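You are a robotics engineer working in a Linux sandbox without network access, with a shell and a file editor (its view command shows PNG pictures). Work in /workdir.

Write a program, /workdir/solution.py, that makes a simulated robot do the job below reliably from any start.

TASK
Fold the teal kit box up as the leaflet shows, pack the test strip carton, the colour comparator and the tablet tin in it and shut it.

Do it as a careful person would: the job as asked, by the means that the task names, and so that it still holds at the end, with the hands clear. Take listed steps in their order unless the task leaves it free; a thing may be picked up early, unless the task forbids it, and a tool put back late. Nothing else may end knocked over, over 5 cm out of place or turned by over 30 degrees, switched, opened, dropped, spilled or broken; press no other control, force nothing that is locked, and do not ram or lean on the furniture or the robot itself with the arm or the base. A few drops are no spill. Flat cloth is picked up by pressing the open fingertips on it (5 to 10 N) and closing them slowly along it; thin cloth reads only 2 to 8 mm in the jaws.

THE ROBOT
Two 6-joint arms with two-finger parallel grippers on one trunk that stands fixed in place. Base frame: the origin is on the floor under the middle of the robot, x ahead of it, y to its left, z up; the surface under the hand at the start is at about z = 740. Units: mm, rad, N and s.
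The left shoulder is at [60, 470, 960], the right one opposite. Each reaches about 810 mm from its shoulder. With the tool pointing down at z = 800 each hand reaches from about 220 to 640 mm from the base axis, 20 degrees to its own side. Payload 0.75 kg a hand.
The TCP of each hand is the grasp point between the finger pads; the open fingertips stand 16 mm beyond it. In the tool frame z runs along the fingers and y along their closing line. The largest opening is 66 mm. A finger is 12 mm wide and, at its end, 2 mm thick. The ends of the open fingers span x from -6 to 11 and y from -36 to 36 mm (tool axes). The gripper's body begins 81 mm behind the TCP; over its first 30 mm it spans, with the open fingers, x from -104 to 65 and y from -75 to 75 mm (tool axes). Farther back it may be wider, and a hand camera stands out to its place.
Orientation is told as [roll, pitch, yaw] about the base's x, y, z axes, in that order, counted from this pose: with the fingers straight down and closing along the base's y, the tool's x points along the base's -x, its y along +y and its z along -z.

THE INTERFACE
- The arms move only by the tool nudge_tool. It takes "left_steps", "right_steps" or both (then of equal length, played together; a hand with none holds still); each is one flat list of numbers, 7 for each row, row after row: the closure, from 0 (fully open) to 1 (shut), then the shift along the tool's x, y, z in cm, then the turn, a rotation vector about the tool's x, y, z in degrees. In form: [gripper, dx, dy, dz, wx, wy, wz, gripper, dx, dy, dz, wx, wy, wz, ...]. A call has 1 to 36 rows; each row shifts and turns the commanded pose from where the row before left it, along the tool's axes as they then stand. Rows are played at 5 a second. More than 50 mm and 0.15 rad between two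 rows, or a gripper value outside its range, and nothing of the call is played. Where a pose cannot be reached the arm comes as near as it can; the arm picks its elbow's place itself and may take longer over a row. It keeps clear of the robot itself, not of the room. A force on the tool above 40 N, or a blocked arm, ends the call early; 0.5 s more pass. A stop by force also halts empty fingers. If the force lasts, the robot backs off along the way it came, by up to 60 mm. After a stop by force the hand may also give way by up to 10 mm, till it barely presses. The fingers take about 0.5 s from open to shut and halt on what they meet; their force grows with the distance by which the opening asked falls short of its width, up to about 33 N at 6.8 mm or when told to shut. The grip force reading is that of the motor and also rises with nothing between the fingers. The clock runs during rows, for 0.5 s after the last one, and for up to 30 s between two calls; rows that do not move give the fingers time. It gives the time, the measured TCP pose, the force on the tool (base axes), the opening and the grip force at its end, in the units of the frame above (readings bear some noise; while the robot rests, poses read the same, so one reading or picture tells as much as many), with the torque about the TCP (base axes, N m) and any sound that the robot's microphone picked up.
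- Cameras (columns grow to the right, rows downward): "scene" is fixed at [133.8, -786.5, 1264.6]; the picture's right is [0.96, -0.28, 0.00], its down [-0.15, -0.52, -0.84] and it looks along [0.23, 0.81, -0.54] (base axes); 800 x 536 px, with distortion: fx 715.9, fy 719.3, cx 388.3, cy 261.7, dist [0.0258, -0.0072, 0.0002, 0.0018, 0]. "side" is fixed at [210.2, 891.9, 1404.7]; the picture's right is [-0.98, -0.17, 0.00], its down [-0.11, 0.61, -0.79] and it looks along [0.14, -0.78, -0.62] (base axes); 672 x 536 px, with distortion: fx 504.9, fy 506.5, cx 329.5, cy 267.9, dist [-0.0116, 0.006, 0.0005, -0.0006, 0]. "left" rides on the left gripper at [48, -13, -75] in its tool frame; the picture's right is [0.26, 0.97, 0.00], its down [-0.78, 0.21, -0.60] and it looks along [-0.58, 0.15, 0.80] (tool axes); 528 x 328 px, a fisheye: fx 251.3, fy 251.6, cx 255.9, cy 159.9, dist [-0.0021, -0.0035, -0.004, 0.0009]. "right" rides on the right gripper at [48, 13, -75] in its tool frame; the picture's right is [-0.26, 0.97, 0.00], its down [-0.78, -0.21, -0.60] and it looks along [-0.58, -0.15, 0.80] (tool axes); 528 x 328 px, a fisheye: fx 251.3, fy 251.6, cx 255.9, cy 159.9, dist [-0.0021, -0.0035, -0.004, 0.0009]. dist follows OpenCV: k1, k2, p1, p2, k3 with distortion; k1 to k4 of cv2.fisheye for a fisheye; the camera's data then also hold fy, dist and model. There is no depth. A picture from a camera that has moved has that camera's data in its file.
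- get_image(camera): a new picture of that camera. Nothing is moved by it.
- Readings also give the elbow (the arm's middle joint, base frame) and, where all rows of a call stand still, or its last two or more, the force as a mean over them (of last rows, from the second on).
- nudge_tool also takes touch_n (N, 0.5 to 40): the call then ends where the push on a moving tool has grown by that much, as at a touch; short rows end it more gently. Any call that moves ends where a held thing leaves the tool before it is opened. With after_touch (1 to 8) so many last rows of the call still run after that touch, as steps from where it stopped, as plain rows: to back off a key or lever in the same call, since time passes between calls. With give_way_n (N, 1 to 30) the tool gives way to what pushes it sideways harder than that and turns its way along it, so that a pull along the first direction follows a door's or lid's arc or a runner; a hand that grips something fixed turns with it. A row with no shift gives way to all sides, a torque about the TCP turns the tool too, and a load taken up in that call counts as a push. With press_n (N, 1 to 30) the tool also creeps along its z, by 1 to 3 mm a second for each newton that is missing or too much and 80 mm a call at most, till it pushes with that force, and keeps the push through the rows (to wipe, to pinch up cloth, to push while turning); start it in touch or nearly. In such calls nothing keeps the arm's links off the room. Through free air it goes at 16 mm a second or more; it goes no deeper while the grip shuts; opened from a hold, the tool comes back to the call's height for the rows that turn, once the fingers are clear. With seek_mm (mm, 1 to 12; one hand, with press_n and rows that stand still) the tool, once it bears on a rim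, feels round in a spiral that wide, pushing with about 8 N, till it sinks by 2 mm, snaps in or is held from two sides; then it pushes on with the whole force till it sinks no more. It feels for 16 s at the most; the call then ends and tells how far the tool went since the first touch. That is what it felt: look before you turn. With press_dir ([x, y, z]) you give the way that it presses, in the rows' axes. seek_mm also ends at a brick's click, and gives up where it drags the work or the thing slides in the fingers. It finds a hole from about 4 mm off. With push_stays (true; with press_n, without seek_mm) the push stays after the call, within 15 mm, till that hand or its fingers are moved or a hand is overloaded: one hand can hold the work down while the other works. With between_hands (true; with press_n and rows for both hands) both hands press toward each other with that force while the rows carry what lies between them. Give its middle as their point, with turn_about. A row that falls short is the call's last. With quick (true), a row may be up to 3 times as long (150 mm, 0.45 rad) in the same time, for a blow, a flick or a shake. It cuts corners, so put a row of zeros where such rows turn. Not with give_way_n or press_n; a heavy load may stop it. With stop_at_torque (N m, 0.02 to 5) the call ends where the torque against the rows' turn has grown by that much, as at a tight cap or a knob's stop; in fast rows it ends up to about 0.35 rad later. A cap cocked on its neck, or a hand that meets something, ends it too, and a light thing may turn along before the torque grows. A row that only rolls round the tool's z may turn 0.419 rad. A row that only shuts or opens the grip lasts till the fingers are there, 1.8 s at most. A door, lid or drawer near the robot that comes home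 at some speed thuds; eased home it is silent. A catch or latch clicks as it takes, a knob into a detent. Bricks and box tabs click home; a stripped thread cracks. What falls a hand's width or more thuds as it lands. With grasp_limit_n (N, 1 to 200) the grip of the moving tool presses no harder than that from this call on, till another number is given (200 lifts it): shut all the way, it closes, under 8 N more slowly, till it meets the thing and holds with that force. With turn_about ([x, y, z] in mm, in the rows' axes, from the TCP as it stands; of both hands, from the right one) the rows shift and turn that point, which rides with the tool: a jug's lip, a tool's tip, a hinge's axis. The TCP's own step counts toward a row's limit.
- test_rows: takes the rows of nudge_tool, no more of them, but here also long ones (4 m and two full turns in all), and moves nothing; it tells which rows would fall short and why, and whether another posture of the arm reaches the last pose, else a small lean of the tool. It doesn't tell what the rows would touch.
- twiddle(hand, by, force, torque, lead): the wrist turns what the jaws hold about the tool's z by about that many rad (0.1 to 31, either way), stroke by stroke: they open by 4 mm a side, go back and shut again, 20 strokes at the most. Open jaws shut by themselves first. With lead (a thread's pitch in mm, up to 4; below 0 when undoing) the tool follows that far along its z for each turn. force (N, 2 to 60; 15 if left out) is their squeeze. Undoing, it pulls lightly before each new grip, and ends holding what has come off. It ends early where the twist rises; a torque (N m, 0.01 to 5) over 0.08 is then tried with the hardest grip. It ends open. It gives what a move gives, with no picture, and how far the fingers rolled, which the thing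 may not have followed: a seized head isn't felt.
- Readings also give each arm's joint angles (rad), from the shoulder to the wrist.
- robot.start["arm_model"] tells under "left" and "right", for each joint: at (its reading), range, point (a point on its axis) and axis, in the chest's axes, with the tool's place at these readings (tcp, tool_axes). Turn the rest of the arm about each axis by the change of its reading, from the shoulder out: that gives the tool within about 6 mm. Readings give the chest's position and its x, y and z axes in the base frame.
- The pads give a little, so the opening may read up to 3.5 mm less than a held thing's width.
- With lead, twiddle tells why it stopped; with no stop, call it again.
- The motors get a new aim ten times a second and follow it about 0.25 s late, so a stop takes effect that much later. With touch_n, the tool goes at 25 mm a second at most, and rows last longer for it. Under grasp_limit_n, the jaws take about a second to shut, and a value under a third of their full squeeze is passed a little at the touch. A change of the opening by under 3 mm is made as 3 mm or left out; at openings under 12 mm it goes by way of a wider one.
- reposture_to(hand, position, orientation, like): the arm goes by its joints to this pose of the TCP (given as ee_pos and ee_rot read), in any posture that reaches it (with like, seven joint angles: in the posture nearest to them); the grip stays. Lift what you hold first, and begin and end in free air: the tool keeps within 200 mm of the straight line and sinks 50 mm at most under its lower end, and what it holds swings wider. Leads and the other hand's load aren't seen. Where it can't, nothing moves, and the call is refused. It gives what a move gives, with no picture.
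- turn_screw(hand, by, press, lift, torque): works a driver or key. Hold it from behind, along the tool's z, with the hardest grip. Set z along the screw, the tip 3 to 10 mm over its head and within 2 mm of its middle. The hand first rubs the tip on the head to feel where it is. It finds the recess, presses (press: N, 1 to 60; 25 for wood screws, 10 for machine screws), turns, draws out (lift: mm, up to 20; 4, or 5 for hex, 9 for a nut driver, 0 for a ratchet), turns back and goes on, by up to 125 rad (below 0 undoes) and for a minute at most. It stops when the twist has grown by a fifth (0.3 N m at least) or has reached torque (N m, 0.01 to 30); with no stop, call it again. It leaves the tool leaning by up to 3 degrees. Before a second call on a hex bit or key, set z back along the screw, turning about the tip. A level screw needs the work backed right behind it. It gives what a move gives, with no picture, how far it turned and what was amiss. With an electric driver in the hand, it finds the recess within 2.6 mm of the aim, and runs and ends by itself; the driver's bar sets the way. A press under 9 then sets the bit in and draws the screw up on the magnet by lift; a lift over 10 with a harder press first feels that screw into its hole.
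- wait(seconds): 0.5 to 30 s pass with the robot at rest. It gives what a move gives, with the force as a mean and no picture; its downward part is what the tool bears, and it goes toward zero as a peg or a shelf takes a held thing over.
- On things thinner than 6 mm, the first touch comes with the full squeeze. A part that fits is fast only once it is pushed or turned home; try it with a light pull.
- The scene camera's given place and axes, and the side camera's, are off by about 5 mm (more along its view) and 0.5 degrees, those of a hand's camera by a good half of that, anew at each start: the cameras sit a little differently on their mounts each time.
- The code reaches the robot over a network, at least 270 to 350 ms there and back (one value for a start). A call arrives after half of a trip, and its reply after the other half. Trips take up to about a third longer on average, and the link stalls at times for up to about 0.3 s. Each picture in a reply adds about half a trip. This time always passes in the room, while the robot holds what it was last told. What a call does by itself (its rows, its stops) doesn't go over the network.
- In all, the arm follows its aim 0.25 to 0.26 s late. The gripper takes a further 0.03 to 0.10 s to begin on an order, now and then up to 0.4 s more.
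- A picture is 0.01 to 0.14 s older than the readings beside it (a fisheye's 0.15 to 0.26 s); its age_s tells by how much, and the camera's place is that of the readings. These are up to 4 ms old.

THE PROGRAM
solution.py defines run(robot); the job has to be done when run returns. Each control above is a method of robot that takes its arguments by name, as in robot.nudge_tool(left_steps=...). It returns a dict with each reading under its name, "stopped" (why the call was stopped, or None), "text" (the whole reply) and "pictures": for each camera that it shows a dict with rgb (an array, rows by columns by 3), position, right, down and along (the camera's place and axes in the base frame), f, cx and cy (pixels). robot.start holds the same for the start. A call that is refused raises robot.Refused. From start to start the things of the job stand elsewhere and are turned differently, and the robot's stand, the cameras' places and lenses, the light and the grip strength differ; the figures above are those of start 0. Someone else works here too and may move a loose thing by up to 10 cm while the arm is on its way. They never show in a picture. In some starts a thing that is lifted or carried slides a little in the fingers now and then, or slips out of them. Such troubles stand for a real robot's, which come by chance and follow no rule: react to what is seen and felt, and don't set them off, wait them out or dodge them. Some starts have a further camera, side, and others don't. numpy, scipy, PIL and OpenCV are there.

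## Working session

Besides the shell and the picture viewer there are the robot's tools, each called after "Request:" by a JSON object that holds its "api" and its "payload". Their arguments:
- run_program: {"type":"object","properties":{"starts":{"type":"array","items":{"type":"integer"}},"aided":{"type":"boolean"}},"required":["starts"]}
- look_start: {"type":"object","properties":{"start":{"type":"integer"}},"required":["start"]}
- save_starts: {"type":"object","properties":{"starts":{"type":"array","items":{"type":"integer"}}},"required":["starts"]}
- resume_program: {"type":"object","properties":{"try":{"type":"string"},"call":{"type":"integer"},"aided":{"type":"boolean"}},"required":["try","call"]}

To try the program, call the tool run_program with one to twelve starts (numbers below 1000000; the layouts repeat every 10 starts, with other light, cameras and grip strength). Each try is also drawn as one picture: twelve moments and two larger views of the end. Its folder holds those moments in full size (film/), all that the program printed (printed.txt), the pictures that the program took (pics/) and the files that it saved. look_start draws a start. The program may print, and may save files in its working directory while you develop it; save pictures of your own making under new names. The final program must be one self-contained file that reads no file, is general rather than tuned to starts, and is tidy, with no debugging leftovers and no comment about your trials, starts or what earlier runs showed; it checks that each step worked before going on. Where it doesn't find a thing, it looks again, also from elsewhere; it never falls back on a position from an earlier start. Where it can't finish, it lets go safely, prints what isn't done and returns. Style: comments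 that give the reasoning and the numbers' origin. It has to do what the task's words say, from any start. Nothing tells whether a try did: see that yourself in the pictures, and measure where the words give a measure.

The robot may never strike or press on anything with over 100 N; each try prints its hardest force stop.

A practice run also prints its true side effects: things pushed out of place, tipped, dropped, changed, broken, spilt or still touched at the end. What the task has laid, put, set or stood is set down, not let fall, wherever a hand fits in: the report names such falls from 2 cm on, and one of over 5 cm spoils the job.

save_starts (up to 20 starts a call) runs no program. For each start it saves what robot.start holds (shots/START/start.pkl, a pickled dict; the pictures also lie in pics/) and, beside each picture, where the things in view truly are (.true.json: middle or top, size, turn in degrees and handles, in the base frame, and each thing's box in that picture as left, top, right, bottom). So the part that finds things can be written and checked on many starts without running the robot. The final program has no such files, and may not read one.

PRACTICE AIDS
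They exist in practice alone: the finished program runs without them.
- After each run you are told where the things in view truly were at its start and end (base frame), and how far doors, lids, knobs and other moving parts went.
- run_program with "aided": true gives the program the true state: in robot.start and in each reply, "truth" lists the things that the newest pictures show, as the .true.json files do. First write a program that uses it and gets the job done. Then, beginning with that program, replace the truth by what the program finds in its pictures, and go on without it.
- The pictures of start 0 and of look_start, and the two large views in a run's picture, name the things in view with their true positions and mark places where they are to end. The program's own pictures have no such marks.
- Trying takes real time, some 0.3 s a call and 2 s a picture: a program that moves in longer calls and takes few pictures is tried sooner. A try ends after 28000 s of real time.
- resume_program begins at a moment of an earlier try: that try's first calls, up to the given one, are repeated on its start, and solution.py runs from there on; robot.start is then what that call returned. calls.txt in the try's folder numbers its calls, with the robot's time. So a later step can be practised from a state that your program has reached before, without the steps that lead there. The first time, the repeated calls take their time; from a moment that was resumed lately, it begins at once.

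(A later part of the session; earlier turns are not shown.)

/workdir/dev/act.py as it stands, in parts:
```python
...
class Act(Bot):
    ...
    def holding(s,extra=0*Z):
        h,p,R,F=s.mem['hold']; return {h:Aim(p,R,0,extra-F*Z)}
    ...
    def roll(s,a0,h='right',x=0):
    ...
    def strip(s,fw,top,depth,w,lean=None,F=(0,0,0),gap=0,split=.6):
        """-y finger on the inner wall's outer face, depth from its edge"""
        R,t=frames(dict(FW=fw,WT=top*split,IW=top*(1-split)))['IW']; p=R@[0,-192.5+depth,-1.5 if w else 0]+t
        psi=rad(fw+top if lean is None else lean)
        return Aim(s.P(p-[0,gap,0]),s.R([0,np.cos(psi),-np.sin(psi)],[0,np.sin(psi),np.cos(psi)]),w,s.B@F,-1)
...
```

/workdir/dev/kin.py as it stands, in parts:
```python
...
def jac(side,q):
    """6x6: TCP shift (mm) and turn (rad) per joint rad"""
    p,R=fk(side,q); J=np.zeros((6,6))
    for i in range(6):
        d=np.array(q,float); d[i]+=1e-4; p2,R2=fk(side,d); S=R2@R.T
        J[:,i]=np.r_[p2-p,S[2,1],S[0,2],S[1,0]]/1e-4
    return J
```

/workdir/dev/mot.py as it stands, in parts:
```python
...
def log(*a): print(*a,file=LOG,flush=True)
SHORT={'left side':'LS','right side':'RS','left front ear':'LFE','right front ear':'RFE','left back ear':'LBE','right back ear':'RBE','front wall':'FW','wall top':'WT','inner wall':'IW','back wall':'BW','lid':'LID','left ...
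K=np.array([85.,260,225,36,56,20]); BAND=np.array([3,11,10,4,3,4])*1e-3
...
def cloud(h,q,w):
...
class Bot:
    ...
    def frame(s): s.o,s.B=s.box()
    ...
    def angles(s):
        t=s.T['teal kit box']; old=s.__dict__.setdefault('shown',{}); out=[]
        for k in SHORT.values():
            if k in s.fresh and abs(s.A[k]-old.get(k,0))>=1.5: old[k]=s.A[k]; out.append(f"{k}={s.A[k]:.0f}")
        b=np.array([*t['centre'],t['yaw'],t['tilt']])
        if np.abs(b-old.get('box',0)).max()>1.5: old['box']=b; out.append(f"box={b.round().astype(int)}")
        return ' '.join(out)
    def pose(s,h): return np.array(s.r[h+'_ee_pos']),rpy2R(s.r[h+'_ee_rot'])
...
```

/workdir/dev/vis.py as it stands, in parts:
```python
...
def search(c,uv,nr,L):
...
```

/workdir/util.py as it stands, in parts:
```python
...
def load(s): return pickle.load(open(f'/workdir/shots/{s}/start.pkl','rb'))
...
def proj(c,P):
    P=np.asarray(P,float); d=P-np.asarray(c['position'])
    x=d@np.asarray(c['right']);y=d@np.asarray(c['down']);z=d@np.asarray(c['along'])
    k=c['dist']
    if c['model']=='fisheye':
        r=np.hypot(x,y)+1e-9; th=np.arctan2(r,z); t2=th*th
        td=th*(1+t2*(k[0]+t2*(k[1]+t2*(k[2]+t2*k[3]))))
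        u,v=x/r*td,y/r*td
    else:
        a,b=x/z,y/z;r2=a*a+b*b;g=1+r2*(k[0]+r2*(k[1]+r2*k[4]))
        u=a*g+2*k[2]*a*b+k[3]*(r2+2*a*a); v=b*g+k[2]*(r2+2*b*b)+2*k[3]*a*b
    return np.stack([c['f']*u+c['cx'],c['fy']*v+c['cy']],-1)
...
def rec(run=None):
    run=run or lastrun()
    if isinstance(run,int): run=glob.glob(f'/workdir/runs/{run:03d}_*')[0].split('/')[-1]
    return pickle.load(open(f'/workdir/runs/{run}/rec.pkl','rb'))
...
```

View /workdir/v/a.png

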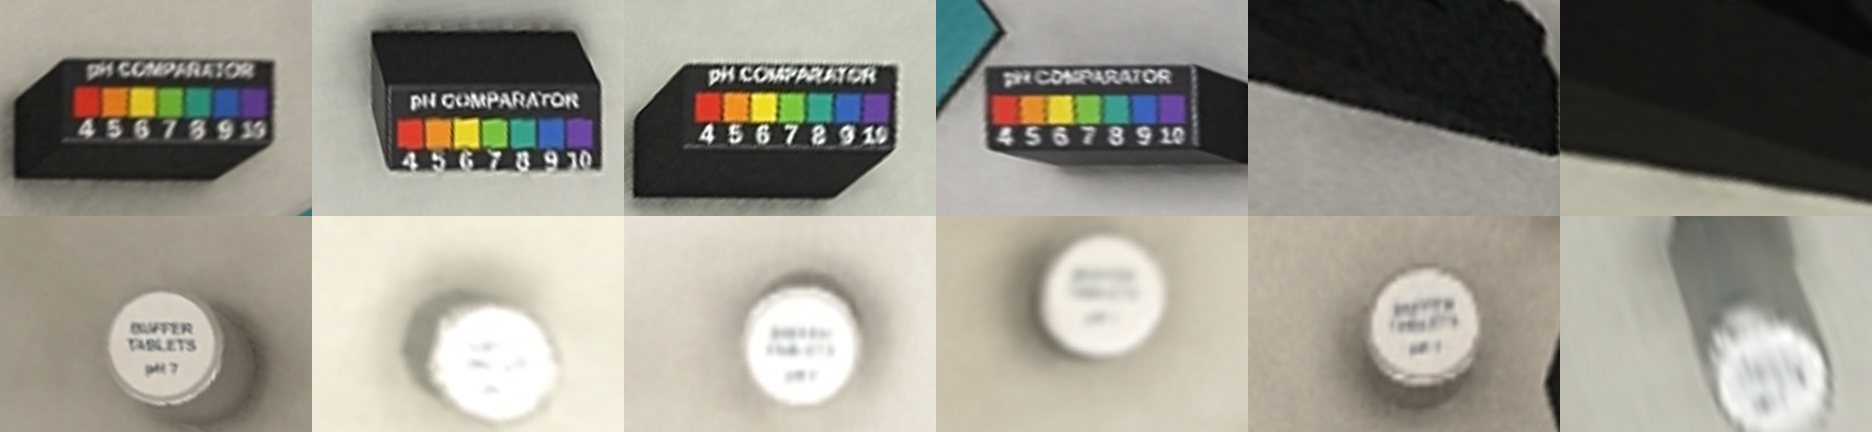

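```bash
mkdir -p /workdir/src; cd /workdir/src; cat > p1_arms.py <<'EOF'
"""Folds the teal kit box, packs the carton, the comparator and the tin, and shuts it.

The flat blank, whose outline is known, first serves as a chart on which the arms and the cameras
are calibrated. Every fold is then made by one hand while the other holds the box, and is checked
by fitting a hinged model of the box to new pictures. A step that has not worked is made again.

Lengths are in mm and forces in N. Joint angles and the box's yaw are in rad, all other angles in
degrees.
"""
import copy
import itertools
import re

import cv2
import numpy as np
from scipy.spatial.transform import Rotation

TABLE = 740.
X, Y, Z = np.eye(3)
SIDE = {'left': 1, 'right': -1}


class Setback(Exception):
    """A step has gone wrong in a way that a fresh look and another try may mend."""


class Unfinished(Exception):
    """The job cannot be brought to its end."""


def sin(degrees):
    return np.sin(np.radians(degrees))


def cos(degrees):
    return np.cos(np.radians(degrees))


def unit(v):
    return np.asarray(v, float) / np.linalg.norm(v)


def turn(rotation_vector):
    return cv2.Rodrigues(np.asarray(rotation_vector, float))[0]


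def turn_vector(matrix):
    return Rotation.from_matrix(matrix).as_rotvec()


def wrap(angle, period=2 * np.pi):
    return (angle + period / 2) % period - period / 2


def tool_axes(along, closing):
    """The tool's axes as columns, from the way the fingers point and, roughly, close."""
    z = unit(along)
    y = unit(closing - z * np.dot(closing, z))
    return np.stack([np.cross(y, z), y, z], 1)


# ---------------------------------------------------------------------------------- the arms

# The links as robot.start['arm_model'] gives them. The upper arm is cranked by 60 mm in 300.
UPPER_ARM, CRANK, FOREARM, HAND = np.hypot(60, 300), np.arctan2(60, 300), 300., 200.
LOWEST = np.array([-3.054, -1.815, .035, -3.054, -1.833, -3.054])
HIGHEST = np.array([3.054, 1.222, 3.107, 3.054, 2.199, 3.054])
FINGERTIP, OPEN = 16., 66.
DOWN = tool_axes(-Z, Y)
# Each joint's stiffness (N m/rad), and how far friction leaves it behind its command (rad).
# Both follow from the gap between command and reading, with and without a load.
STIFFNESS = np.array([85., 260, 225, 36, 56, 20])
STICTION = np.array([3, 11, 10, 4, 3, 4]) * 1e-3


def shoulder(hand):
    return np.array([60., 470 * SIDE[hand], 960])


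def forward(hand, q):
    """The TCP and the tool's axes at the joint angles q."""
    side = SIDE[hand]
    azimuth = turn(-side * q[0] * Z)
    forearm = azimuth @ turn((q[1] + q[2]) * Y)
    wrist = shoulder(hand) + azimuth @ turn((q[1] + CRANK) * Y) @ Z * UPPER_ARM + forearm @ Z * FOREARM
    axes = forearm @ turn(-side * q[3] * Z) @ turn(q[4] * Y) @ turn(-side * q[5] * Z)
    return wrist + axes[:, 2] * HAND, axes


def inverse(hand, tcp, axes):
    """The joint angles for a pose, with the elbow up and the wrist bent as it is at the start."""
    side = SIDE[hand]
    w = tcp - axes[:, 2] * HAND - shoulder(hand)
    azimuth, slope = np.arctan2(w[1], w[0]), np.arctan2(np.hypot(w[0], w[1]), w[2])
    d = min(np.linalg.norm(w), UPPER_ARM + FOREARM - 1)
    upper = slope - np.arccos((UPPER_ARM ** 2 + d * d - FOREARM ** 2) / (2 * UPPER_ARM * d))
    fore = slope + np.arccos((FOREARM ** 2 + d * d - UPPER_ARM ** 2) / (2 * FOREARM * d))
    m = (turn(azimuth * Z) @ turn(fore * Y)).T @ axes
    return np.array([-side * azimuth, upper - CRANK, fore - upper + CRANK, -side * np.arctan2(m[1, 2], m[0, 2]),
                     np.arccos(np.clip(m[2, 2], -1, 1)), -side * np.arctan2(m[2, 1], -m[2, 0])])


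def fingertips(hand, q):
    """The point midway between the fingertips, and the tool's axes."""
    tcp, axes = forward(hand, q)
    return tcp + axes[:, 2] * FINGERTIP, axes


def within_reach(hand, tip, axes):
    """The arm is straight at 606 mm from shoulder to wrist; near that it cannot follow a path."""
    return np.linalg.norm(tip - axes[:, 2] * (HAND + FINGERTIP) - shoulder(hand)) < 585


def upright(hand, tip):
    """The least lean of a downward tool, as a rotation, that brings a point within reach."""
    across = unit(np.cross(tip - shoulder(hand), Z))
    for degrees in range(60):
        lean = turn(across * np.radians(degrees))
        if within_reach(hand, tip, lean @ DOWN):
            return lean
    raise Unfinished('a thing lies out of reach')


class Aim:
    """A pose and an opening for one hand, and the force that it is to exert there.

    The point is midway between the fingertips or, with finger = 1 or -1, the tip on that side of
    the tool's y. The hand goes there in a straight line, or joint by joint with swing.
    """

    def __init__(self, point, axes, width, force=0 * Z, finger=0, swing=False, step=None):
        self.tip = point - axes[:, 1] * finger * width / 2
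        self.axes, self.width, self.force, self.swing, self.step = axes, width, force, swing, step

    def but(self, shift=0 * Z, back=0, **changes):
        """The same aim, shifted, drawn back along the fingers or otherwise changed."""
        other = copy.copy(self)
        other.tip = self.tip + shift - self.axes[:, 2] * back
        vars(other).update(changes)
        return other


class Arm:
    """Turns true joint angles and a wanted force into the command that a soft arm needs."""

    def __init__(self, hand, reading):
        self.hand = hand
        self.offsets = np.zeros(6)      # true joint angles less read ones
        self.restart(reading)

    def read_pose(self, reading):
        axes = Rotation.from_euler('xyz', reading[self.hand + '_ee_rot']).as_matrix() @ DOWN
        return np.array(reading[self.hand + '_ee_pos'], float), axes

    def read_joints(self, reading):
        return inverse(self.hand, *self.read_pose(reading))

    def restart(self, reading):
        """At the start and after any stop, the robot counts rows from where the hand is."""
        self.commanded = self.read_pose(reading)
        self.q = self.read_joints(reading) + self.offsets
        self.heading, self.bias, self.force = np.zeros(6), np.zeros(6), np.zeros(3)
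        self.width = self.ordered_width = reading[self.hand + '_grip_width']

    def command(self):
        """The read joint angles to ask for: ahead by the friction, and beyond by the load's give."""
        torque = np.zeros(6)
        if self.force.any():
            tip = fingertips(self.hand, self.q)[0]
            levers = [(fingertips(self.hand, self.q + 1e-3 * e)[0] - tip) for e in np.eye(6)]
            torque = np.array(levers) @ self.force
        return self.q - self.offsets + STICTION * self.heading + torque / STIFFNESS + self.bias

    def trim(self, reading):
        """Takes what the arm falls short of its aim into a bias, so that the next move makes up for it."""
        before = self.command()
        self.q = self.read_joints(reading) + self.offsets
        self.bias = self.bias + before - self.command()

    def rows_needed(self, aim, step):
        tip, axes = fingertips(self.hand, self.q)
        step = aim.step or step
        goal = inverse(self.hand, aim.tip - aim.axes[:, 2] * FINGERTIP, aim.axes)
        return max(np.linalg.norm(aim.tip - tip) / step,
                   np.linalg.norm(turn_vector(axes.T @ aim.axes)) / min(.12, step / 120),
                   np.linalg.norm(aim.force - self.force) / 3,
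                   np.abs(goal - self.q).max() / .07 if aim.swing else 0)

    def plan(self, aim, count):
        """That many rows of nudge_tool, which lead to the aim."""
        q0, force0, width0 = self.q, self.force, self.width
        tip0, axes0 = fingertips(self.hand, q0)
        rows = []
        for u in np.arange(1, count + 1) / count:
            if aim.swing:
                q = q0 + u * (inverse(self.hand, aim.tip - aim.axes[:, 2] * FINGERTIP, aim.axes) - q0)
            else:
                axes = axes0 @ turn(u * turn_vector(axes0.T @ aim.axes))
                q = inverse(self.hand, tip0 + u * (aim.tip - tip0) - axes[:, 2] * FINGERTIP, axes)
            self.heading = np.clip(self.heading + (q - self.q) / .002, -1, 1)
            self.q = q
            self.force = force0 + u * (aim.force - force0)
            self.width = width0 + u * (aim.width - width0)
            # The gripper garbles changes of under 3 mm, so it gets none of under 4 on the way.
            if u == 1 or min(abs(self.width - self.ordered_width), abs(aim.width - self.width)) >= 4:
                self.ordered_width = self.width
            (tcp0, was), (tcp, now) = self.commanded, forward(self.hand, self.command())
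            shift, twist = was.T @ (tcp - tcp0), turn_vector(was.T @ now)
            # What would pass a row's limits, 50 mm and 0.15 rad, is left to the next row.
            share = 1 / max(1, np.linalg.norm(shift) / 49, np.linalg.norm(twist) / .147)
            self.commanded = tcp0 + was @ shift * share, was @ turn(twist * share)
            closure = np.clip(1 - self.ordered_width / OPEN, 0, 1)
            rows.append(np.r_[closure, shift * share / 10, np.degrees(twist * share)].tolist())
        return rows


class Rig:
    """The robot's two arms, moved together."""

    def __init__(self, robot):
        self.robot, self.reading = robot, robot.start
        self.arms = {hand: Arm(hand, robot.start) for hand in SIDE}
        self.holding = {}       # the aim of a hand that holds the box down
        self.carrying = None    # the hand that has an item in it
        self.clicks = 0

    def call(self, control, **arguments):
        reply = getattr(self.robot, control)(**arguments)
        if 'left_ee_pos' in reply:
            self.reading = reply
        self.clicks += str(reply.get('heard', '')).count('click')
        return reply

    def wait(self, seconds):
        self.call('wait', seconds=seconds)

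    def width(self, hand):
        return self.reading[hand + '_grip_width']

    def here(self, hand):
        """The hand's present aim, without a force."""
        arm = self.arms[hand]
        return Aim(*fingertips(hand, arm.q), arm.width)

    def trim(self, *hands):
        for hand in hands:
            self.arms[hand].trim(self.reading)

    def move(self, paths, step=30, trim=False, **options):
        """Leads each hand in paths through its aims, in step with the other, by step mm a row."""
        paths = {hand: path if isinstance(path, list) else [path] for hand, path in paths.items()}
        rows, legs = {hand: [] for hand in paths}, []
        for leg in range(max(map(len, paths.values()))):
            aims = {hand: path[min(leg, len(path) - 1)] for hand, path in paths.items()}
            count = int(np.ceil(max(1, *(self.arms[h].rows_needed(aim, step) for h, aim in aims.items())) - 1e-6))
            legs += [leg] * count
            for hand, aim in aims.items():
                rows[hand] += self.arms[hand].plan(aim, count)
        for first in range(0, len(legs), 36):
            steps = {hand + '_steps': sum(rows[hand][first:first + 36], []) for hand in paths}
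            reply = self.call('nudge_tool', **steps, **options)
            stopped = reply['stopped']
            if not stopped and not any('out of reach' in key for key in reply):
                continue
            for hand, arm in self.arms.items():
                if stopped or hand in paths:
                    arm.restart(reply)
            # Card that slides between the fingers counts as a held thing lost, and does no harm.
            row = re.search(r'row (\d+)', stopped or '')
            if not row or 'left the tool' not in stopped or self.carrying:
                raise Setback(stopped or 'a pose was out of reach')
            if self.holding and not self.holding.keys() & paths.keys():
                self.move(self.holding)
            leg = legs[min(first + int(row[1]), len(legs)) - 1]
            rest = {hand: path[min(leg, len(path) - 1):] for hand, path in paths.items()}
            return self.move(rest, step, trim, **options)
        if trim:
            self.trim(*(hand for hand in paths if hand not in self.holding))
EOF
cat > p2_sight.py <<'EOF'


# ------------------------------------------------------------------------------- the cameras

# What is calibrated: for each arm its six joint offsets and the shift and turn of its camera on
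# the mount, then the shift and turn of the scene camera. The spreads are those that the robot's
# description gives: hands off by 2 to 6 degrees, cameras by 5 mm and 0.5 degrees or half of that.
UNKNOWNS = {'left': np.arange(12), 'right': np.arange(12, 24), 'scene': np.arange(24, 30)}
SPREAD = np.array(([.015] * 3 + [.04] * 3 + [3] * 3 + [.005] * 3) * 2 + [6] * 3 + [.01] * 3)


class View:
    """One picture, and the place of its camera under a calibration."""

    def __init__(self, camera, picture, rig, calibration):
        self.camera, self.picture = camera, picture
        self.mount = (np.array(picture['position'], float),
                      np.stack([picture['right'], picture['down'], picture['along']], 1))
        if camera in SIDE:
            arm = rig.arms[camera]
            tcp, axes = arm.read_pose(rig.reading)
            self.q = arm.read_joints(rig.reading)
            self.mount = axes.T @ (self.mount[0] - tcp), axes.T @ self.mount[1]
        self.place(calibration)
        self.rgb = cv2.GaussianBlur(picture['rgb'].astype(np.float32), (0, 0), .6)
        self.grey = self.rgb.mean(2)
        self.teal = (self.rgb[..., 1] + self.rgb[..., 2]) / 2 - self.rgb[..., 0]
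        # As a share of the brightness, teal is over 0.4 in light and shade, and the table near 0.
        self.tealness = self.teal / (self.grey + 15)
        # The robot is black. Its patches hide the scene; thin dark lines are cut edges of card.
        dark = ((self.rgb.max(2) < 80) & (self.tealness < .25)).astype(np.uint8)
        self.hidden = cv2.dilate(cv2.morphologyEx(dark, cv2.MORPH_OPEN, np.ones((6, 6))), np.ones((5, 5)))

    def place(self, calibration, wobble=np.zeros(6)):
        values = calibration[UNKNOWNS[self.camera]]
        eye, axes = self.mount[0] + values[-6:-3], turn(values[-3:]) @ self.mount[1]
        if self.camera in SIDE:
            tcp, tool = forward(self.camera, self.q + values[:6])
            eye, axes = tcp + tool @ eye, tool @ axes
        self.eye, self.axes = eye + wobble[:3], turn(wobble[3:]) @ axes

    def project(self, points):
        p, k = self.picture, self.picture['dist']
        x, y, z = np.moveaxis((points - self.eye) @ self.axes, -1, 0)
        if p['model'] == 'fisheye':
            r = np.hypot(x, y) + 1e-9
            angle = np.minimum(np.arctan2(r, z), 1.6)
            gain = angle * np.polyval([k[3], k[2], k[1], k[0], 1], angle * angle) / r
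            u, v = x * gain, y * gain
        else:
            a, b = x / np.maximum(z, 1), y / np.maximum(z, 1)
            r2 = np.minimum(a * a + b * b, 2)
            gain = np.polyval([k[4], k[1], k[0], 1], r2)
            u = a * gain + 2 * k[2] * a * b + k[3] * (r2 + 2 * a * a)
            v = b * gain + 2 * k[3] * a * b + k[2] * (r2 + 2 * b * b)
        return np.stack([p['f'] * u + p['cx'], p['fy'] * v + p['cy']], -1)

    def plan(self, image, xs, ys, z, outside=0):
        """An image of this view as seen from straight above, on the level z: rows along y, columns along x."""
        x, y = np.meshgrid(xs, ys)
        return sample(image, self.project(np.stack([x, y, np.full(x.shape, z)], -1)), outside)


def sample(image, pixels, outside=0):
    return cv2.remap(image, pixels.astype(np.float32), None, cv2.INTER_LINEAR, borderValue=(outside,) * 3)


def climb(score, start, steps, halvings):
    """The best point near start, found by trying steps along each axis and then halving them."""
    best, top = np.array(start, float), score(np.array(start, float))
    for level in range(halvings + 1):
        for _ in range(12):
            before = top
            for change in np.r_[np.diag(steps), -np.diag(steps)] / 2 ** level:
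                value = score(best + change)
                if value > top:
                    best, top = best + change, value
            if top == before:
                break
    return best, top


# ----------------------------------------------------------------------------------- the box

def mirrored(outline, sx=-1, sy=1):
    return [(sx * x, sy * y) for x, y in outline]


def symmetric(half):
    return half + mirrored(half)[::-1]


# The blank as measured in rectified pictures. The origin is the middle of the base; x runs across,
# away from the robot, and y toward the lid. The card is 3 mm thick and hinges about its middle.
HALF_CARD = 1.5
BASE_X, BASE_Y, WALL = 101.5, 81.5, 53.
EAR_Y, LID_Y, FLAP_Y, WING_X, INNER_END = 78.3, 134.5, 287.7, 96.7, -192.5
_SIDE = [(BASE_X, -EAR_Y), (BASE_X + WALL, -EAR_Y), (BASE_X + WALL, EAR_Y), (BASE_X, EAR_Y)]
_EAR = [(104, EAR_Y), (153, EAR_Y), (153, 120), (143, 137), (104, 137)]
_WING = [(WING_X, 139.5), (109, 146), (124.5, 160), (141.5, 190), (141.5, 266), (WING_X, 283.7)]
PANELS = {      # its parent, a point on its hinge, the axis about which it folds up, its outline
    'base': (None, None, None, symmetric([(BASE_X, -BASE_Y), (BASE_X, BASE_Y)])),
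    'near side': ('base', (-BASE_X, 0), Y, mirrored(_SIDE)),
    'far side': ('base', (BASE_X, 0), -Y, _SIDE),
    'near front ear': ('near side', (0, -EAR_Y), -X, mirrored(_EAR, -1, -1)),
    'far front ear': ('far side', (0, -EAR_Y), -X, mirrored(_EAR, 1, -1)),
    'near back ear': ('near side', (0, EAR_Y), X, mirrored(_EAR)),
    'far back ear': ('far side', (0, EAR_Y), X, _EAR),
    'front wall': ('base', (0, -BASE_Y), -X, symmetric([(BASE_X, -BASE_Y), (BASE_X, -134.5)])),
    'wall top': ('front wall', (0, -134.5), -X, symmetric([(98, -134.5), (98, -141.4)])),
    'inner wall': ('wall top', (0, -141.4), -X, symmetric([(98, -141.4), (96, INNER_END)])),
    'back wall': ('base', (0, BASE_Y), X, symmetric([(BASE_X, BASE_Y), (BASE_X, LID_Y)])),
    'lid': ('back wall', (0, LID_Y), X, symmetric([(WING_X, LID_Y), (WING_X, FLAP_Y)])),
    'near wing': ('lid', (-WING_X, 0), Y, mirrored(_WING)),
    'far wing': ('lid', (WING_X, 0), -Y, _WING),
    'flap': ('lid', (0, FLAP_Y), X, symmetric([(91.5, FLAP_Y), (80, 332.7)])),
}
INDEX = {name: i for i, name in enumerate(PANELS)}


def edge_tables():
    """Each panel's edges as half planes, and points every 5 mm along them.

    A point's row holds its panel, whether the card is cut there, its place, and the directions
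    along the edge and out of the panel.
    """
    planes, points = np.zeros((len(PANELS), 6, 3)), []
    for name, (_, _, _, outline) in PANELS.items():
        corners = np.c_[np.array(outline, float), np.zeros(len(outline))]
        hinges = [(np.r_[p[1], 0], p[2]) for other, p in PANELS.items() if p[0] and name in (other, p[0])]
        for k, (a, b) in enumerate(zip(corners, np.roll(corners, -1, 0))):
            along, length = unit(b - a), np.linalg.norm(b - a)
            out = np.cross(along, Z)
            out *= np.sign(out @ (a - corners.mean(0)))
            planes[INDEX[name], k] = out[0], out[1], out @ a
            cut = all(np.abs(np.cross([a - p, b - p], axis)).max() > .1 for p, axis in hinges)
            for u in np.linspace(3, length - 3, int(length / 5)):
                p = a + along * u
                on_tab = p[1] < INNER_END + 1 and 35 < abs(p[0]) < 75
                if not on_tab:
                    points.append(np.r_[INDEX[name], cut, p, along, out])
    return planes, np.array(points)


HALF_PLANES, EDGE_POINTS = edge_tables()


class Box:
    """The box's pose on the table (x, y, yaw) and the angle of each fold."""

    def __init__(self, pose, angles=()):
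        self.pose = np.array(pose, float)
        self.angles = dict.fromkeys(list(PANELS)[1:], 0.) | dict(angles)
        self.origin, self.axes = np.r_[self.pose[:2], TABLE], turn(self.pose[2] * Z)
        turns, shifts = [self.axes], [self.origin + HALF_CARD * Z]
        for name, angle in self.angles.items():
            parent, point, axis, _ = PANELS[name]
            fold, point = turn(axis * np.radians(angle)), np.r_[point, 0]
            turns.append(turns[INDEX[parent]] @ fold)
            shifts.append(shifts[INDEX[parent]] + turns[INDEX[parent]] @ (point - fold @ point))
        self.turns, self.shifts = np.array(turns), np.array(shifts)

    def folded(self, angles):
        return Box(self.pose, self.angles | angles)

    def at(self, x, y, z):
        """A point in the box's frame, with z counted from the table."""
        return self.origin + self.axes @ [x, y, z]

    def tool(self, along, closing):
        return self.axes @ tool_axes(along, closing)

    def on(self, panel, x, y, z=0):
        """Where a point of the flat blank has got to with its panel; z is -1.5 on the outer face."""
        return self.shifts[INDEX[panel]] + self.turns[INDEX[panel]] @ [x, y, z]

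    def place(self, panels, points):
        return np.einsum('nij,nj->ni', self.turns[panels], points) + self.shifts[panels]

    def first_hit(self, eye, points, skip):
        """Where each ray from the eye first meets a panel other than skip, as a share of the way to its point."""
        start = np.einsum('pji,pj->pi', self.turns, eye - self.shifts)[:, None]
        way = (points - eye) @ self.turns
        share = (np.sign(start[..., 2]) * HALF_CARD - start[..., 2]) / (way[..., 2] + 1e-9)
        hit = start[..., :2] + share[..., None] * way[..., :2]
        inside = (hit @ HALF_PLANES[..., :2].transpose(0, 2, 1) <= HALF_PLANES[:, None, :, 2]).all(2)
        return np.where(inside & (share > 0) & (np.arange(len(PANELS))[:, None] != skip), share, np.inf).min(0)


def cover(view, box):
    """How well the box's shadow in the picture covers teal and spares the rest; a wide but coarse measure."""
    if not hasattr(view, 'votes'):
        view.votes = (np.where(view.tealness > .3, 1, -1) * (view.hidden == 0))[::3, ::3]
    shadow = np.zeros(view.votes.shape, np.uint8)
    rows = EDGE_POINTS[::2]
    panels = rows[:, 0].astype(int)
    pixels = np.clip(view.project(box.place(panels, rows[:, 2:5])) / 3, -2000, 2000)
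    for i in range(len(PANELS)):
        cv2.fillPoly(shadow, [(pixels[panels == i] * 8).astype(np.int32)], 1, shift=3)
    return view.votes[shadow > 0].sum()


def expected_edges(view, box, only=None):
    """The edge points at which this view should show a teal face ending.

    It ends against the table, or against the brown cut edge where that faces the camera. Gives
    the points' panels and places on them, their pixels, and the way out of the face there.
    """
    rows = EDGE_POINTS if only is None else EDGE_POINTS[np.isin(EDGE_POINTS[:, 0], only)]
    panels, cut, flat = rows[:, 0].astype(int), rows[:, 1] > 0, rows[:, 2:5].copy()
    flat[:, 2] = HALF_CARD * np.sign(np.einsum('pj,pj->p', view.eye - box.shifts, box.turns[:, :, 2]))[panels]
    points = box.place(panels, flat)
    along, out = (box.place(panels, flat + rows[:, k:k + 3]) - points for k in (5, 8))
    distance = np.linalg.norm(points - view.eye, axis=1)[:, None]
    ray, pixel_mm = (points - view.eye) / distance, distance / view.picture['f']
    across = np.cross(along, ray)
    size = np.linalg.norm(across, axis=1)
    across /= size[:, None] + 1e-9
    facing = np.sum(across * out, 1)
    across *= np.sign(facing)[:, None] * pixel_mm
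    cut_shows = cut & (-np.sum(ray * out, 1) * 2 * HALF_CARD > .9 * pixel_mm[:, 0] * size)
    pixels = view.project(points)
    keep = (size > .2) & ((np.abs(facing) > .12) | cut_shows)
    keep &= ((pixels > 3) & (pixels < np.array(view.grey.shape[::-1]) - 4)).all(1)
    keep[keep] = view.hidden[tuple(pixels[keep, ::-1].round().astype(int).T)] == 0
    keep[keep] = box.first_hit(view.eye, points[keep], panels[keep]) > .99
    behind = [box.first_hit(view.eye, (points + k * across)[keep], panels[keep]) for k in (1.5, 4)]
    keep[keep] = (np.minimum(*behind) == np.inf) | (cut_shows[keep] & (np.minimum(*behind) > 1.01))
    tangent = view.project(points + along) - pixels
    normal = tangent[:, ::-1] * [1, -1] / (np.linalg.norm(tangent, axis=1)[:, None] + 1e-9)
    normal *= np.sign(np.sum(normal * (view.project(points + across) - pixels), 1))[:, None]
    return panels[keep], flat[keep], pixels[keep], normal[keep]


def find_edges(view, pixels, normals, reach):
    """How many pixels along each normal, within reach, a teal face ends; nan where none does."""
    if not len(pixels):
        return np.zeros(0)
    line = np.arange(-reach - 4, reach + 4.1, .5)
    grid = pixels[:, None] + normals[:, None] * line[:, None]
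    teal, tealness, hidden = sample(view.teal, grid), sample(view.tealness, grid), sample(view.hidden, grid, 1)

    def at(values, offset):
        first = 8 + int(2 * offset)
        return values[:, first:first + len(line) - 16]

    fall = at(teal, -1) - at(teal, 1)
    beyond = np.min([at(tealness, k) for k in (1, 2, 3)], 0)
    strength = fall / (np.maximum(at(teal, -3), 0) + 10)
    good = (at(tealness, -3) > .3) & (beyond < .6 * at(tealness, -3)) & (strength > .2)
    good &= (at(hidden, -4) + at(hidden, 0) + at(hidden, 4)) == 0
    good[:, 1:-1] &= (fall[:, 1:-1] >= fall[:, :-2]) & (fall[:, 1:-1] > fall[:, 2:])
    good[:, [0, -1]] = False
    offsets, n = line[8:-8], np.arange(len(pixels))
    best = np.argmax(good * np.minimum(strength, .6) * np.exp(-(offsets / reach) ** 2), 1).clip(1, len(offsets) - 2)
    before, peak, after = (fall[n, best + k] for k in (-1, 0, 1))
    between = .25 * (before - after) / np.minimum(before - 2 * peak + after, -1e-6)
    return np.where(good[n, best], offsets[best] + between, np.nan)


def evidence(views, box, reach, only=None):
    """How many of the expected edge points are found, counting the near ones most, and how many are expected."""
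    found = expected = 0
    for view in views:
        _, _, pixels, normals = expected_edges(view, box, only)
        found += np.nansum(np.exp(-(find_edges(view, pixels, normals, reach) / reach) ** 2))
        expected += len(pixels)
    return found, expected


def fit_box(views, box, calibration, folds=(), learn=False, reaches=(10, 7, 4, 3, 3)):
    """Fits the pose, the named folds and, with learn, the calibration to the edges in the views.

    Each camera may also wobble by 0.7 mm and 0.1 degrees, for what the arm's model leaves out.
    All unknowns are counted in units of their spread, so that what no view shows stays as it was.
    """
    first_wobble = 33 + len(folds)
    spread = np.r_[SPREAD, 30, 30, .15, [15] * len(folds), ([.7] * 3 + [.0017] * 3) * len(views)]
    start = np.r_[calibration, box.pose, [box.angles[name] for name in folds], np.zeros(6 * len(views))]
    prior = np.r_[np.zeros(30), start[30:]] if learn else start

    def box_of(values):
        return Box(values[30:33], box.angles | dict(zip(folds, values[33:first_wobble])))

    values, nudge = start, 1e-3
    for reach in reaches:
        now = box_of(values)
        varied = {k: box_of(values + nudge * spread * (np.arange(len(spread)) == k)) for k in range(30, first_wobble)}
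        slopes, misses = [], []
        for i, view in enumerate(views):
            wobble = np.arange(6) + first_wobble + 6 * i
            view.place(values, values[wobble])
            panels, flat, pixels, normals = expected_edges(view, now)
            offsets = find_edges(view, pixels, normals, reach)
            panels, flat, pixels, normals, offsets = (a[~np.isnan(offsets)] for a in (panels, flat, pixels, normals, offsets))
            slope = np.zeros((len(pixels), len(spread)))
            for k in [*varied, *wobble, *(UNKNOWNS[view.camera] if learn else ())]:
                other = values + nudge * spread * (np.arange(len(spread)) == k)
                view.place(other, other[wobble])
                shift = view.project(varied.get(k, now).place(panels, flat)) - pixels
                slope[:, k] = np.sum(shift * normals, 1) / nudge
            slopes.append(slope)
            misses.append(offsets)
        slope, miss, step = np.concatenate(slopes), np.concatenate(misses), np.zeros(len(spread))
        for tolerance in np.maximum(.7, reach * np.array([1, .5, .3, .2, .2])):
            # Neighbouring points share their errors, so each counts as if it were 2 pixels uncertain.
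            weight = 1 / (1 + ((slope @ step - miss) / tolerance) ** 2) / 2 ** 2
            information = slope.T @ (slope * weight[:, None]) + np.eye(len(spread))
            step = np.linalg.solve(information, slope.T @ (weight * miss) - (values - prior) / spread)
        values = values + step * spread
    for i, view in enumerate(views):
        view.place(values, values[first_wobble + 6 * i:][:6])
    box = box_of(values)
    box.doubt = dict(zip(folds, (np.sqrt(np.diag(np.linalg.inv(information))) * spread)[33:]))
    return box, values[:30]
EOF
cd /workdir; python -c "
from util import *
R=rec(35); print([ (e['n'],list(e['pics'] or {})) for e in R[:8]]); print(R[3]['r'].keys())
e=[e for e in R if e['tag']=='' and e['pics']][-1]; print(e['pics']['side'].keys(), e['r']['time_s'])
"; tail -8 runs/035_start2/calls.txt | cut -c1-200
```

```text
[(173, ['right']), (174, []), (175, []), (176, []), (177, []), (178, []), (179, []), (180, [])]
dict_keys(['stopped', 'time_s', 'left_ee_pos', 'left_ee_rot', 'left_contact_force', 'left_mean force', 'left_moment', 'left_grip_width', 'left_grasp_force', 'left_joint angles', 'left_elbow', 'right_ee_pos', 'right_ee_rot', 'right_contact_force', 'right_mean force', 'right_moment', 'right_grip_width', 'right_grasp_force', 'right_joint angles', 'right_elbow', "right joints allow a turn about the tool's z of", 'chest position', 'chest axes'])
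dict_keys(['position', 'right', 'down', 'along', 'f', 'cx', 'cy', 'fy', 'dist', 'model', 'age_s', 'rgb']) 647.5
211 627.8 s nudge_tool
212 632.0 s nudge_tool
213 640.8 s wait
214 644.1 s nudge_tool
215 646.0 s nudge_tool
216 647.5 s nudge_tool
217 647.8 s get_image
218 648.3 s get_image
```

```bash
cd /workdir/src; python - <<'EOF'
s=open('p2_sight.py').read()
old=s[s.index("    def __init__(self, camera, picture, rig, calibration):"):s.index("        self.place(calibration)\n")]
new='''    def __init__(self, camera, picture, mounts, calibration):
        self.camera, self.picture = camera, picture
        self.mount = camera_pose(picture)
        if camera in SIDE:
            (eye, axes), self.mount = self.mount, mounts[camera]
            tool = axes @ self.mount[1].T
            self.q = inverse(camera, eye - tool @ self.mount[0], tool)
'''
s=s.replace(old,new).replace('''class View:''','''def camera_pose(picture):
    axes = np.stack([picture['right'], picture['down'], picture['along']], 1)
    return np.array(picture['position'], float), Rotation.from_matrix(axes).as_matrix()


def camera_mount(arm, start):
    """A hand camera's place and axes in its tool's frame."""
    (tcp, tool), (eye, axes) = arm.read_pose(start), camera_pose(start['pictures'][arm.hand])
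    return tool.T @ (eye - tcp), tool.T @ axes


class View:''')
open('p2_sight.py','w').write(s)
EOF
cd /workdir; cat > build.sh <<'EOF'
cd /workdir; cat src/p*.py > dev/kit.py
EOF
sh build.sh; cat > design.py <<'EOF'
from util import *
import kit; from kit import *
import mot
np.set_printoptions(precision=2,suppress=True,linewidth=200)
class RB: start=load(2)
rig=Rig(RB); mounts={h:camera_mount(rig.arms[h],RB.start) for h in SIDE}
pl=[e['pics']['left'] for e in rec(36) if e['pics'] and 'left' in e['pics']][-1]
base={'left':View('left',pl,mounts,np.zeros(30)),'right':View('right',dict(pl,rgb=pl['rgb'][:,::-1].copy(),cx=527-pl['cx']),mounts,np.zeros(30))}
for v in base.values(): v.hidden[:100,60:470]=0
work={h:[] for h in SIDE}
for r in (20,22,31,35,36,38):
    for e in rec(r):
        if e['tag'] in('push','grip','hold','raise','tuck','twist','roll','shut','press'):
            for h in SIDE: work[h].append(e['st'][h]['q'])
WJ={h:np.array([mot.jac(h,q)[:3] for q in work[h][::3]]) for h in SIDE}
def pose(h,x,y,z,tx,ty,yaw):
    s=SIDE[h]; R=turn(np.radians([s*ty,-tx,0]))@turn(Z*np.radians(s*yaw))@DOWN
    return np.array([x,s*y,TABLE+z]),R
def info(h,c,box):
    p,R=pose(h,*c); v=base[h]; v.q=inverse(h,p-R[:,2]*16,R); x0=np.r_[np.zeros(30),box.pose,np.zeros(6)]; sp=np.r_[SPREAD,30,30,.15,[.7]*3,[.0017]*3]
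    v.place(x0); pa,fl,px,nr=expected_edges(v,box); J=np.zeros((len(pa),39))
    if len(pa)<60: return None
    for k in [*UNKNOWNS[h],*range(30,39)]:
        x=x0.copy(); x[k]+=1e-3*sp[k]; v.place(x,x[33:]); b=Box(x[30:33]) if 30<=k<33 else box
        J[:,k]=np.sum((v.project(b.place(pa,fl))-px)*nr,1)/1e-3
    H=J.T@J/4; H[33:,33:]+=np.eye(6)
    return H[:33,:33]-H[:33,33:]@np.linalg.solve(H[33:,33:],H[33:,:33])
def legal(c):
    p,R=pose('left',*c)
    if not within_reach('left',p,R): return False
    q=inverse('left',p-R[:,2]*16,R)
    if (q-LOWEST).min()<.3 or (HIGHEST-q).min()<.3 or q[4]<.4: return False
    C=mot.cloud('left',q,0)
    return C[:,2].min()>815 and C[:,1].min()>35 and (C[:,0]-.4*(C[:,2]-740)).max()<530 and np.hypot(np.maximum(C[:,0]-180,0),np.maximum(C[:,2]-835,0)).min()>45
boxes=[Box([350,0,-.2]),Box([430,60,.2]),Box([410,-90,0])]
rng=np.random.default_rng(0); C=[]
while len(C)<500:
    c=(int(rng.integers(26,50))*10,int(rng.integers(6,36))*10,int(rng.integers(9,27))*10,int(rng.integers(-9,10))*5,int(rng.integers(-11,9))*5,int(rng.integers(-12,13))*15)
    if not legal(c): continue
    I=[[info(h,c,b) for h in SIDE] for b in boxes]
    if any(i is None for k in I for i in k): continue
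    C.append((c,np.array([sum(k) for k in I])))
def cost(H):
    t=0
    for Hb in H:
        S=np.linalg.inv(Hb+np.eye(33))
        for h in SIDE:
            k=UNKNOWNS[h][:6]; s=S[np.ix_(k,k)]*np.outer(SPREAD[k],SPREAD[k]); t=t+np.einsum('nij,jk,nik->i',WJ[h],s,WJ[h])/len(WJ[h])
    return t/6
for n in (4,6,8,10):
    sel=list(range(n))
    for it in range(3):
        for j in range(n):
            H0=sum(C[i][1] for m,i in enumerate(sel) if m!=j); sel[j]=min(range(len(C)),key=lambda i:cost(H0+C[i][1]).sum())
    print(n,np.sqrt(cost(sum(C[i][1] for i in sel))),[C[i][0] for i in sel])
EOF
time python design.py
```

```text
4 [0.82 0.86 0.8 ] [(260, 340, 180, 35, -20, -45), (450, 230, 100, -20, -55, -75), (260, 70, 190, -10, -40, 75), (420, 190, 120, 0, 25, -135)]
6 [0.62 0.63 0.65] [(410, 340, 160, -30, -55, 30), (260, 140, 160, 45, -5, -45), (340, 150, 90, -40, 10, -45), (450, 230, 100, -20, -55, -75), (420, 190, 120, 0, 25, -135), (360, 200, 210, 35, -50, 165)]
8 [0.53 0.55 0.54] [(490, 350, 150, -5, -35, 135), (450, 230, 100, -20, -55, -75), (280, 80, 260, 35, -25, 180), (420, 190, 120, 0, 25, -135), (260, 140, 160, 45, -5, -45), (360, 200, 210, 35, -50, 165), (450, 230, 100, -20, -55, -75), (340, 150, 90, -40, 10, -45)]
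10 [0.47 0.5  0.49] [(420, 290, 100, -30, -55, 165), (450, 230, 100, -20, -55, -75), (420, 190, 120, 0, 25, -135), (260, 140, 160, 45, -5, -45), (410, 340, 160, -30, -55, 30), (360, 200, 210, 35, -50, 165), (340, 60, 190, 10, -40, -60), (340, 150, 90, -40, 10, -45), (450, 230, 100, -20, -55, -75), (270, 140, 200, 40, -30, -180)]
real	0m26.346s
user	0m26.803s
sys	0m0.088s
```

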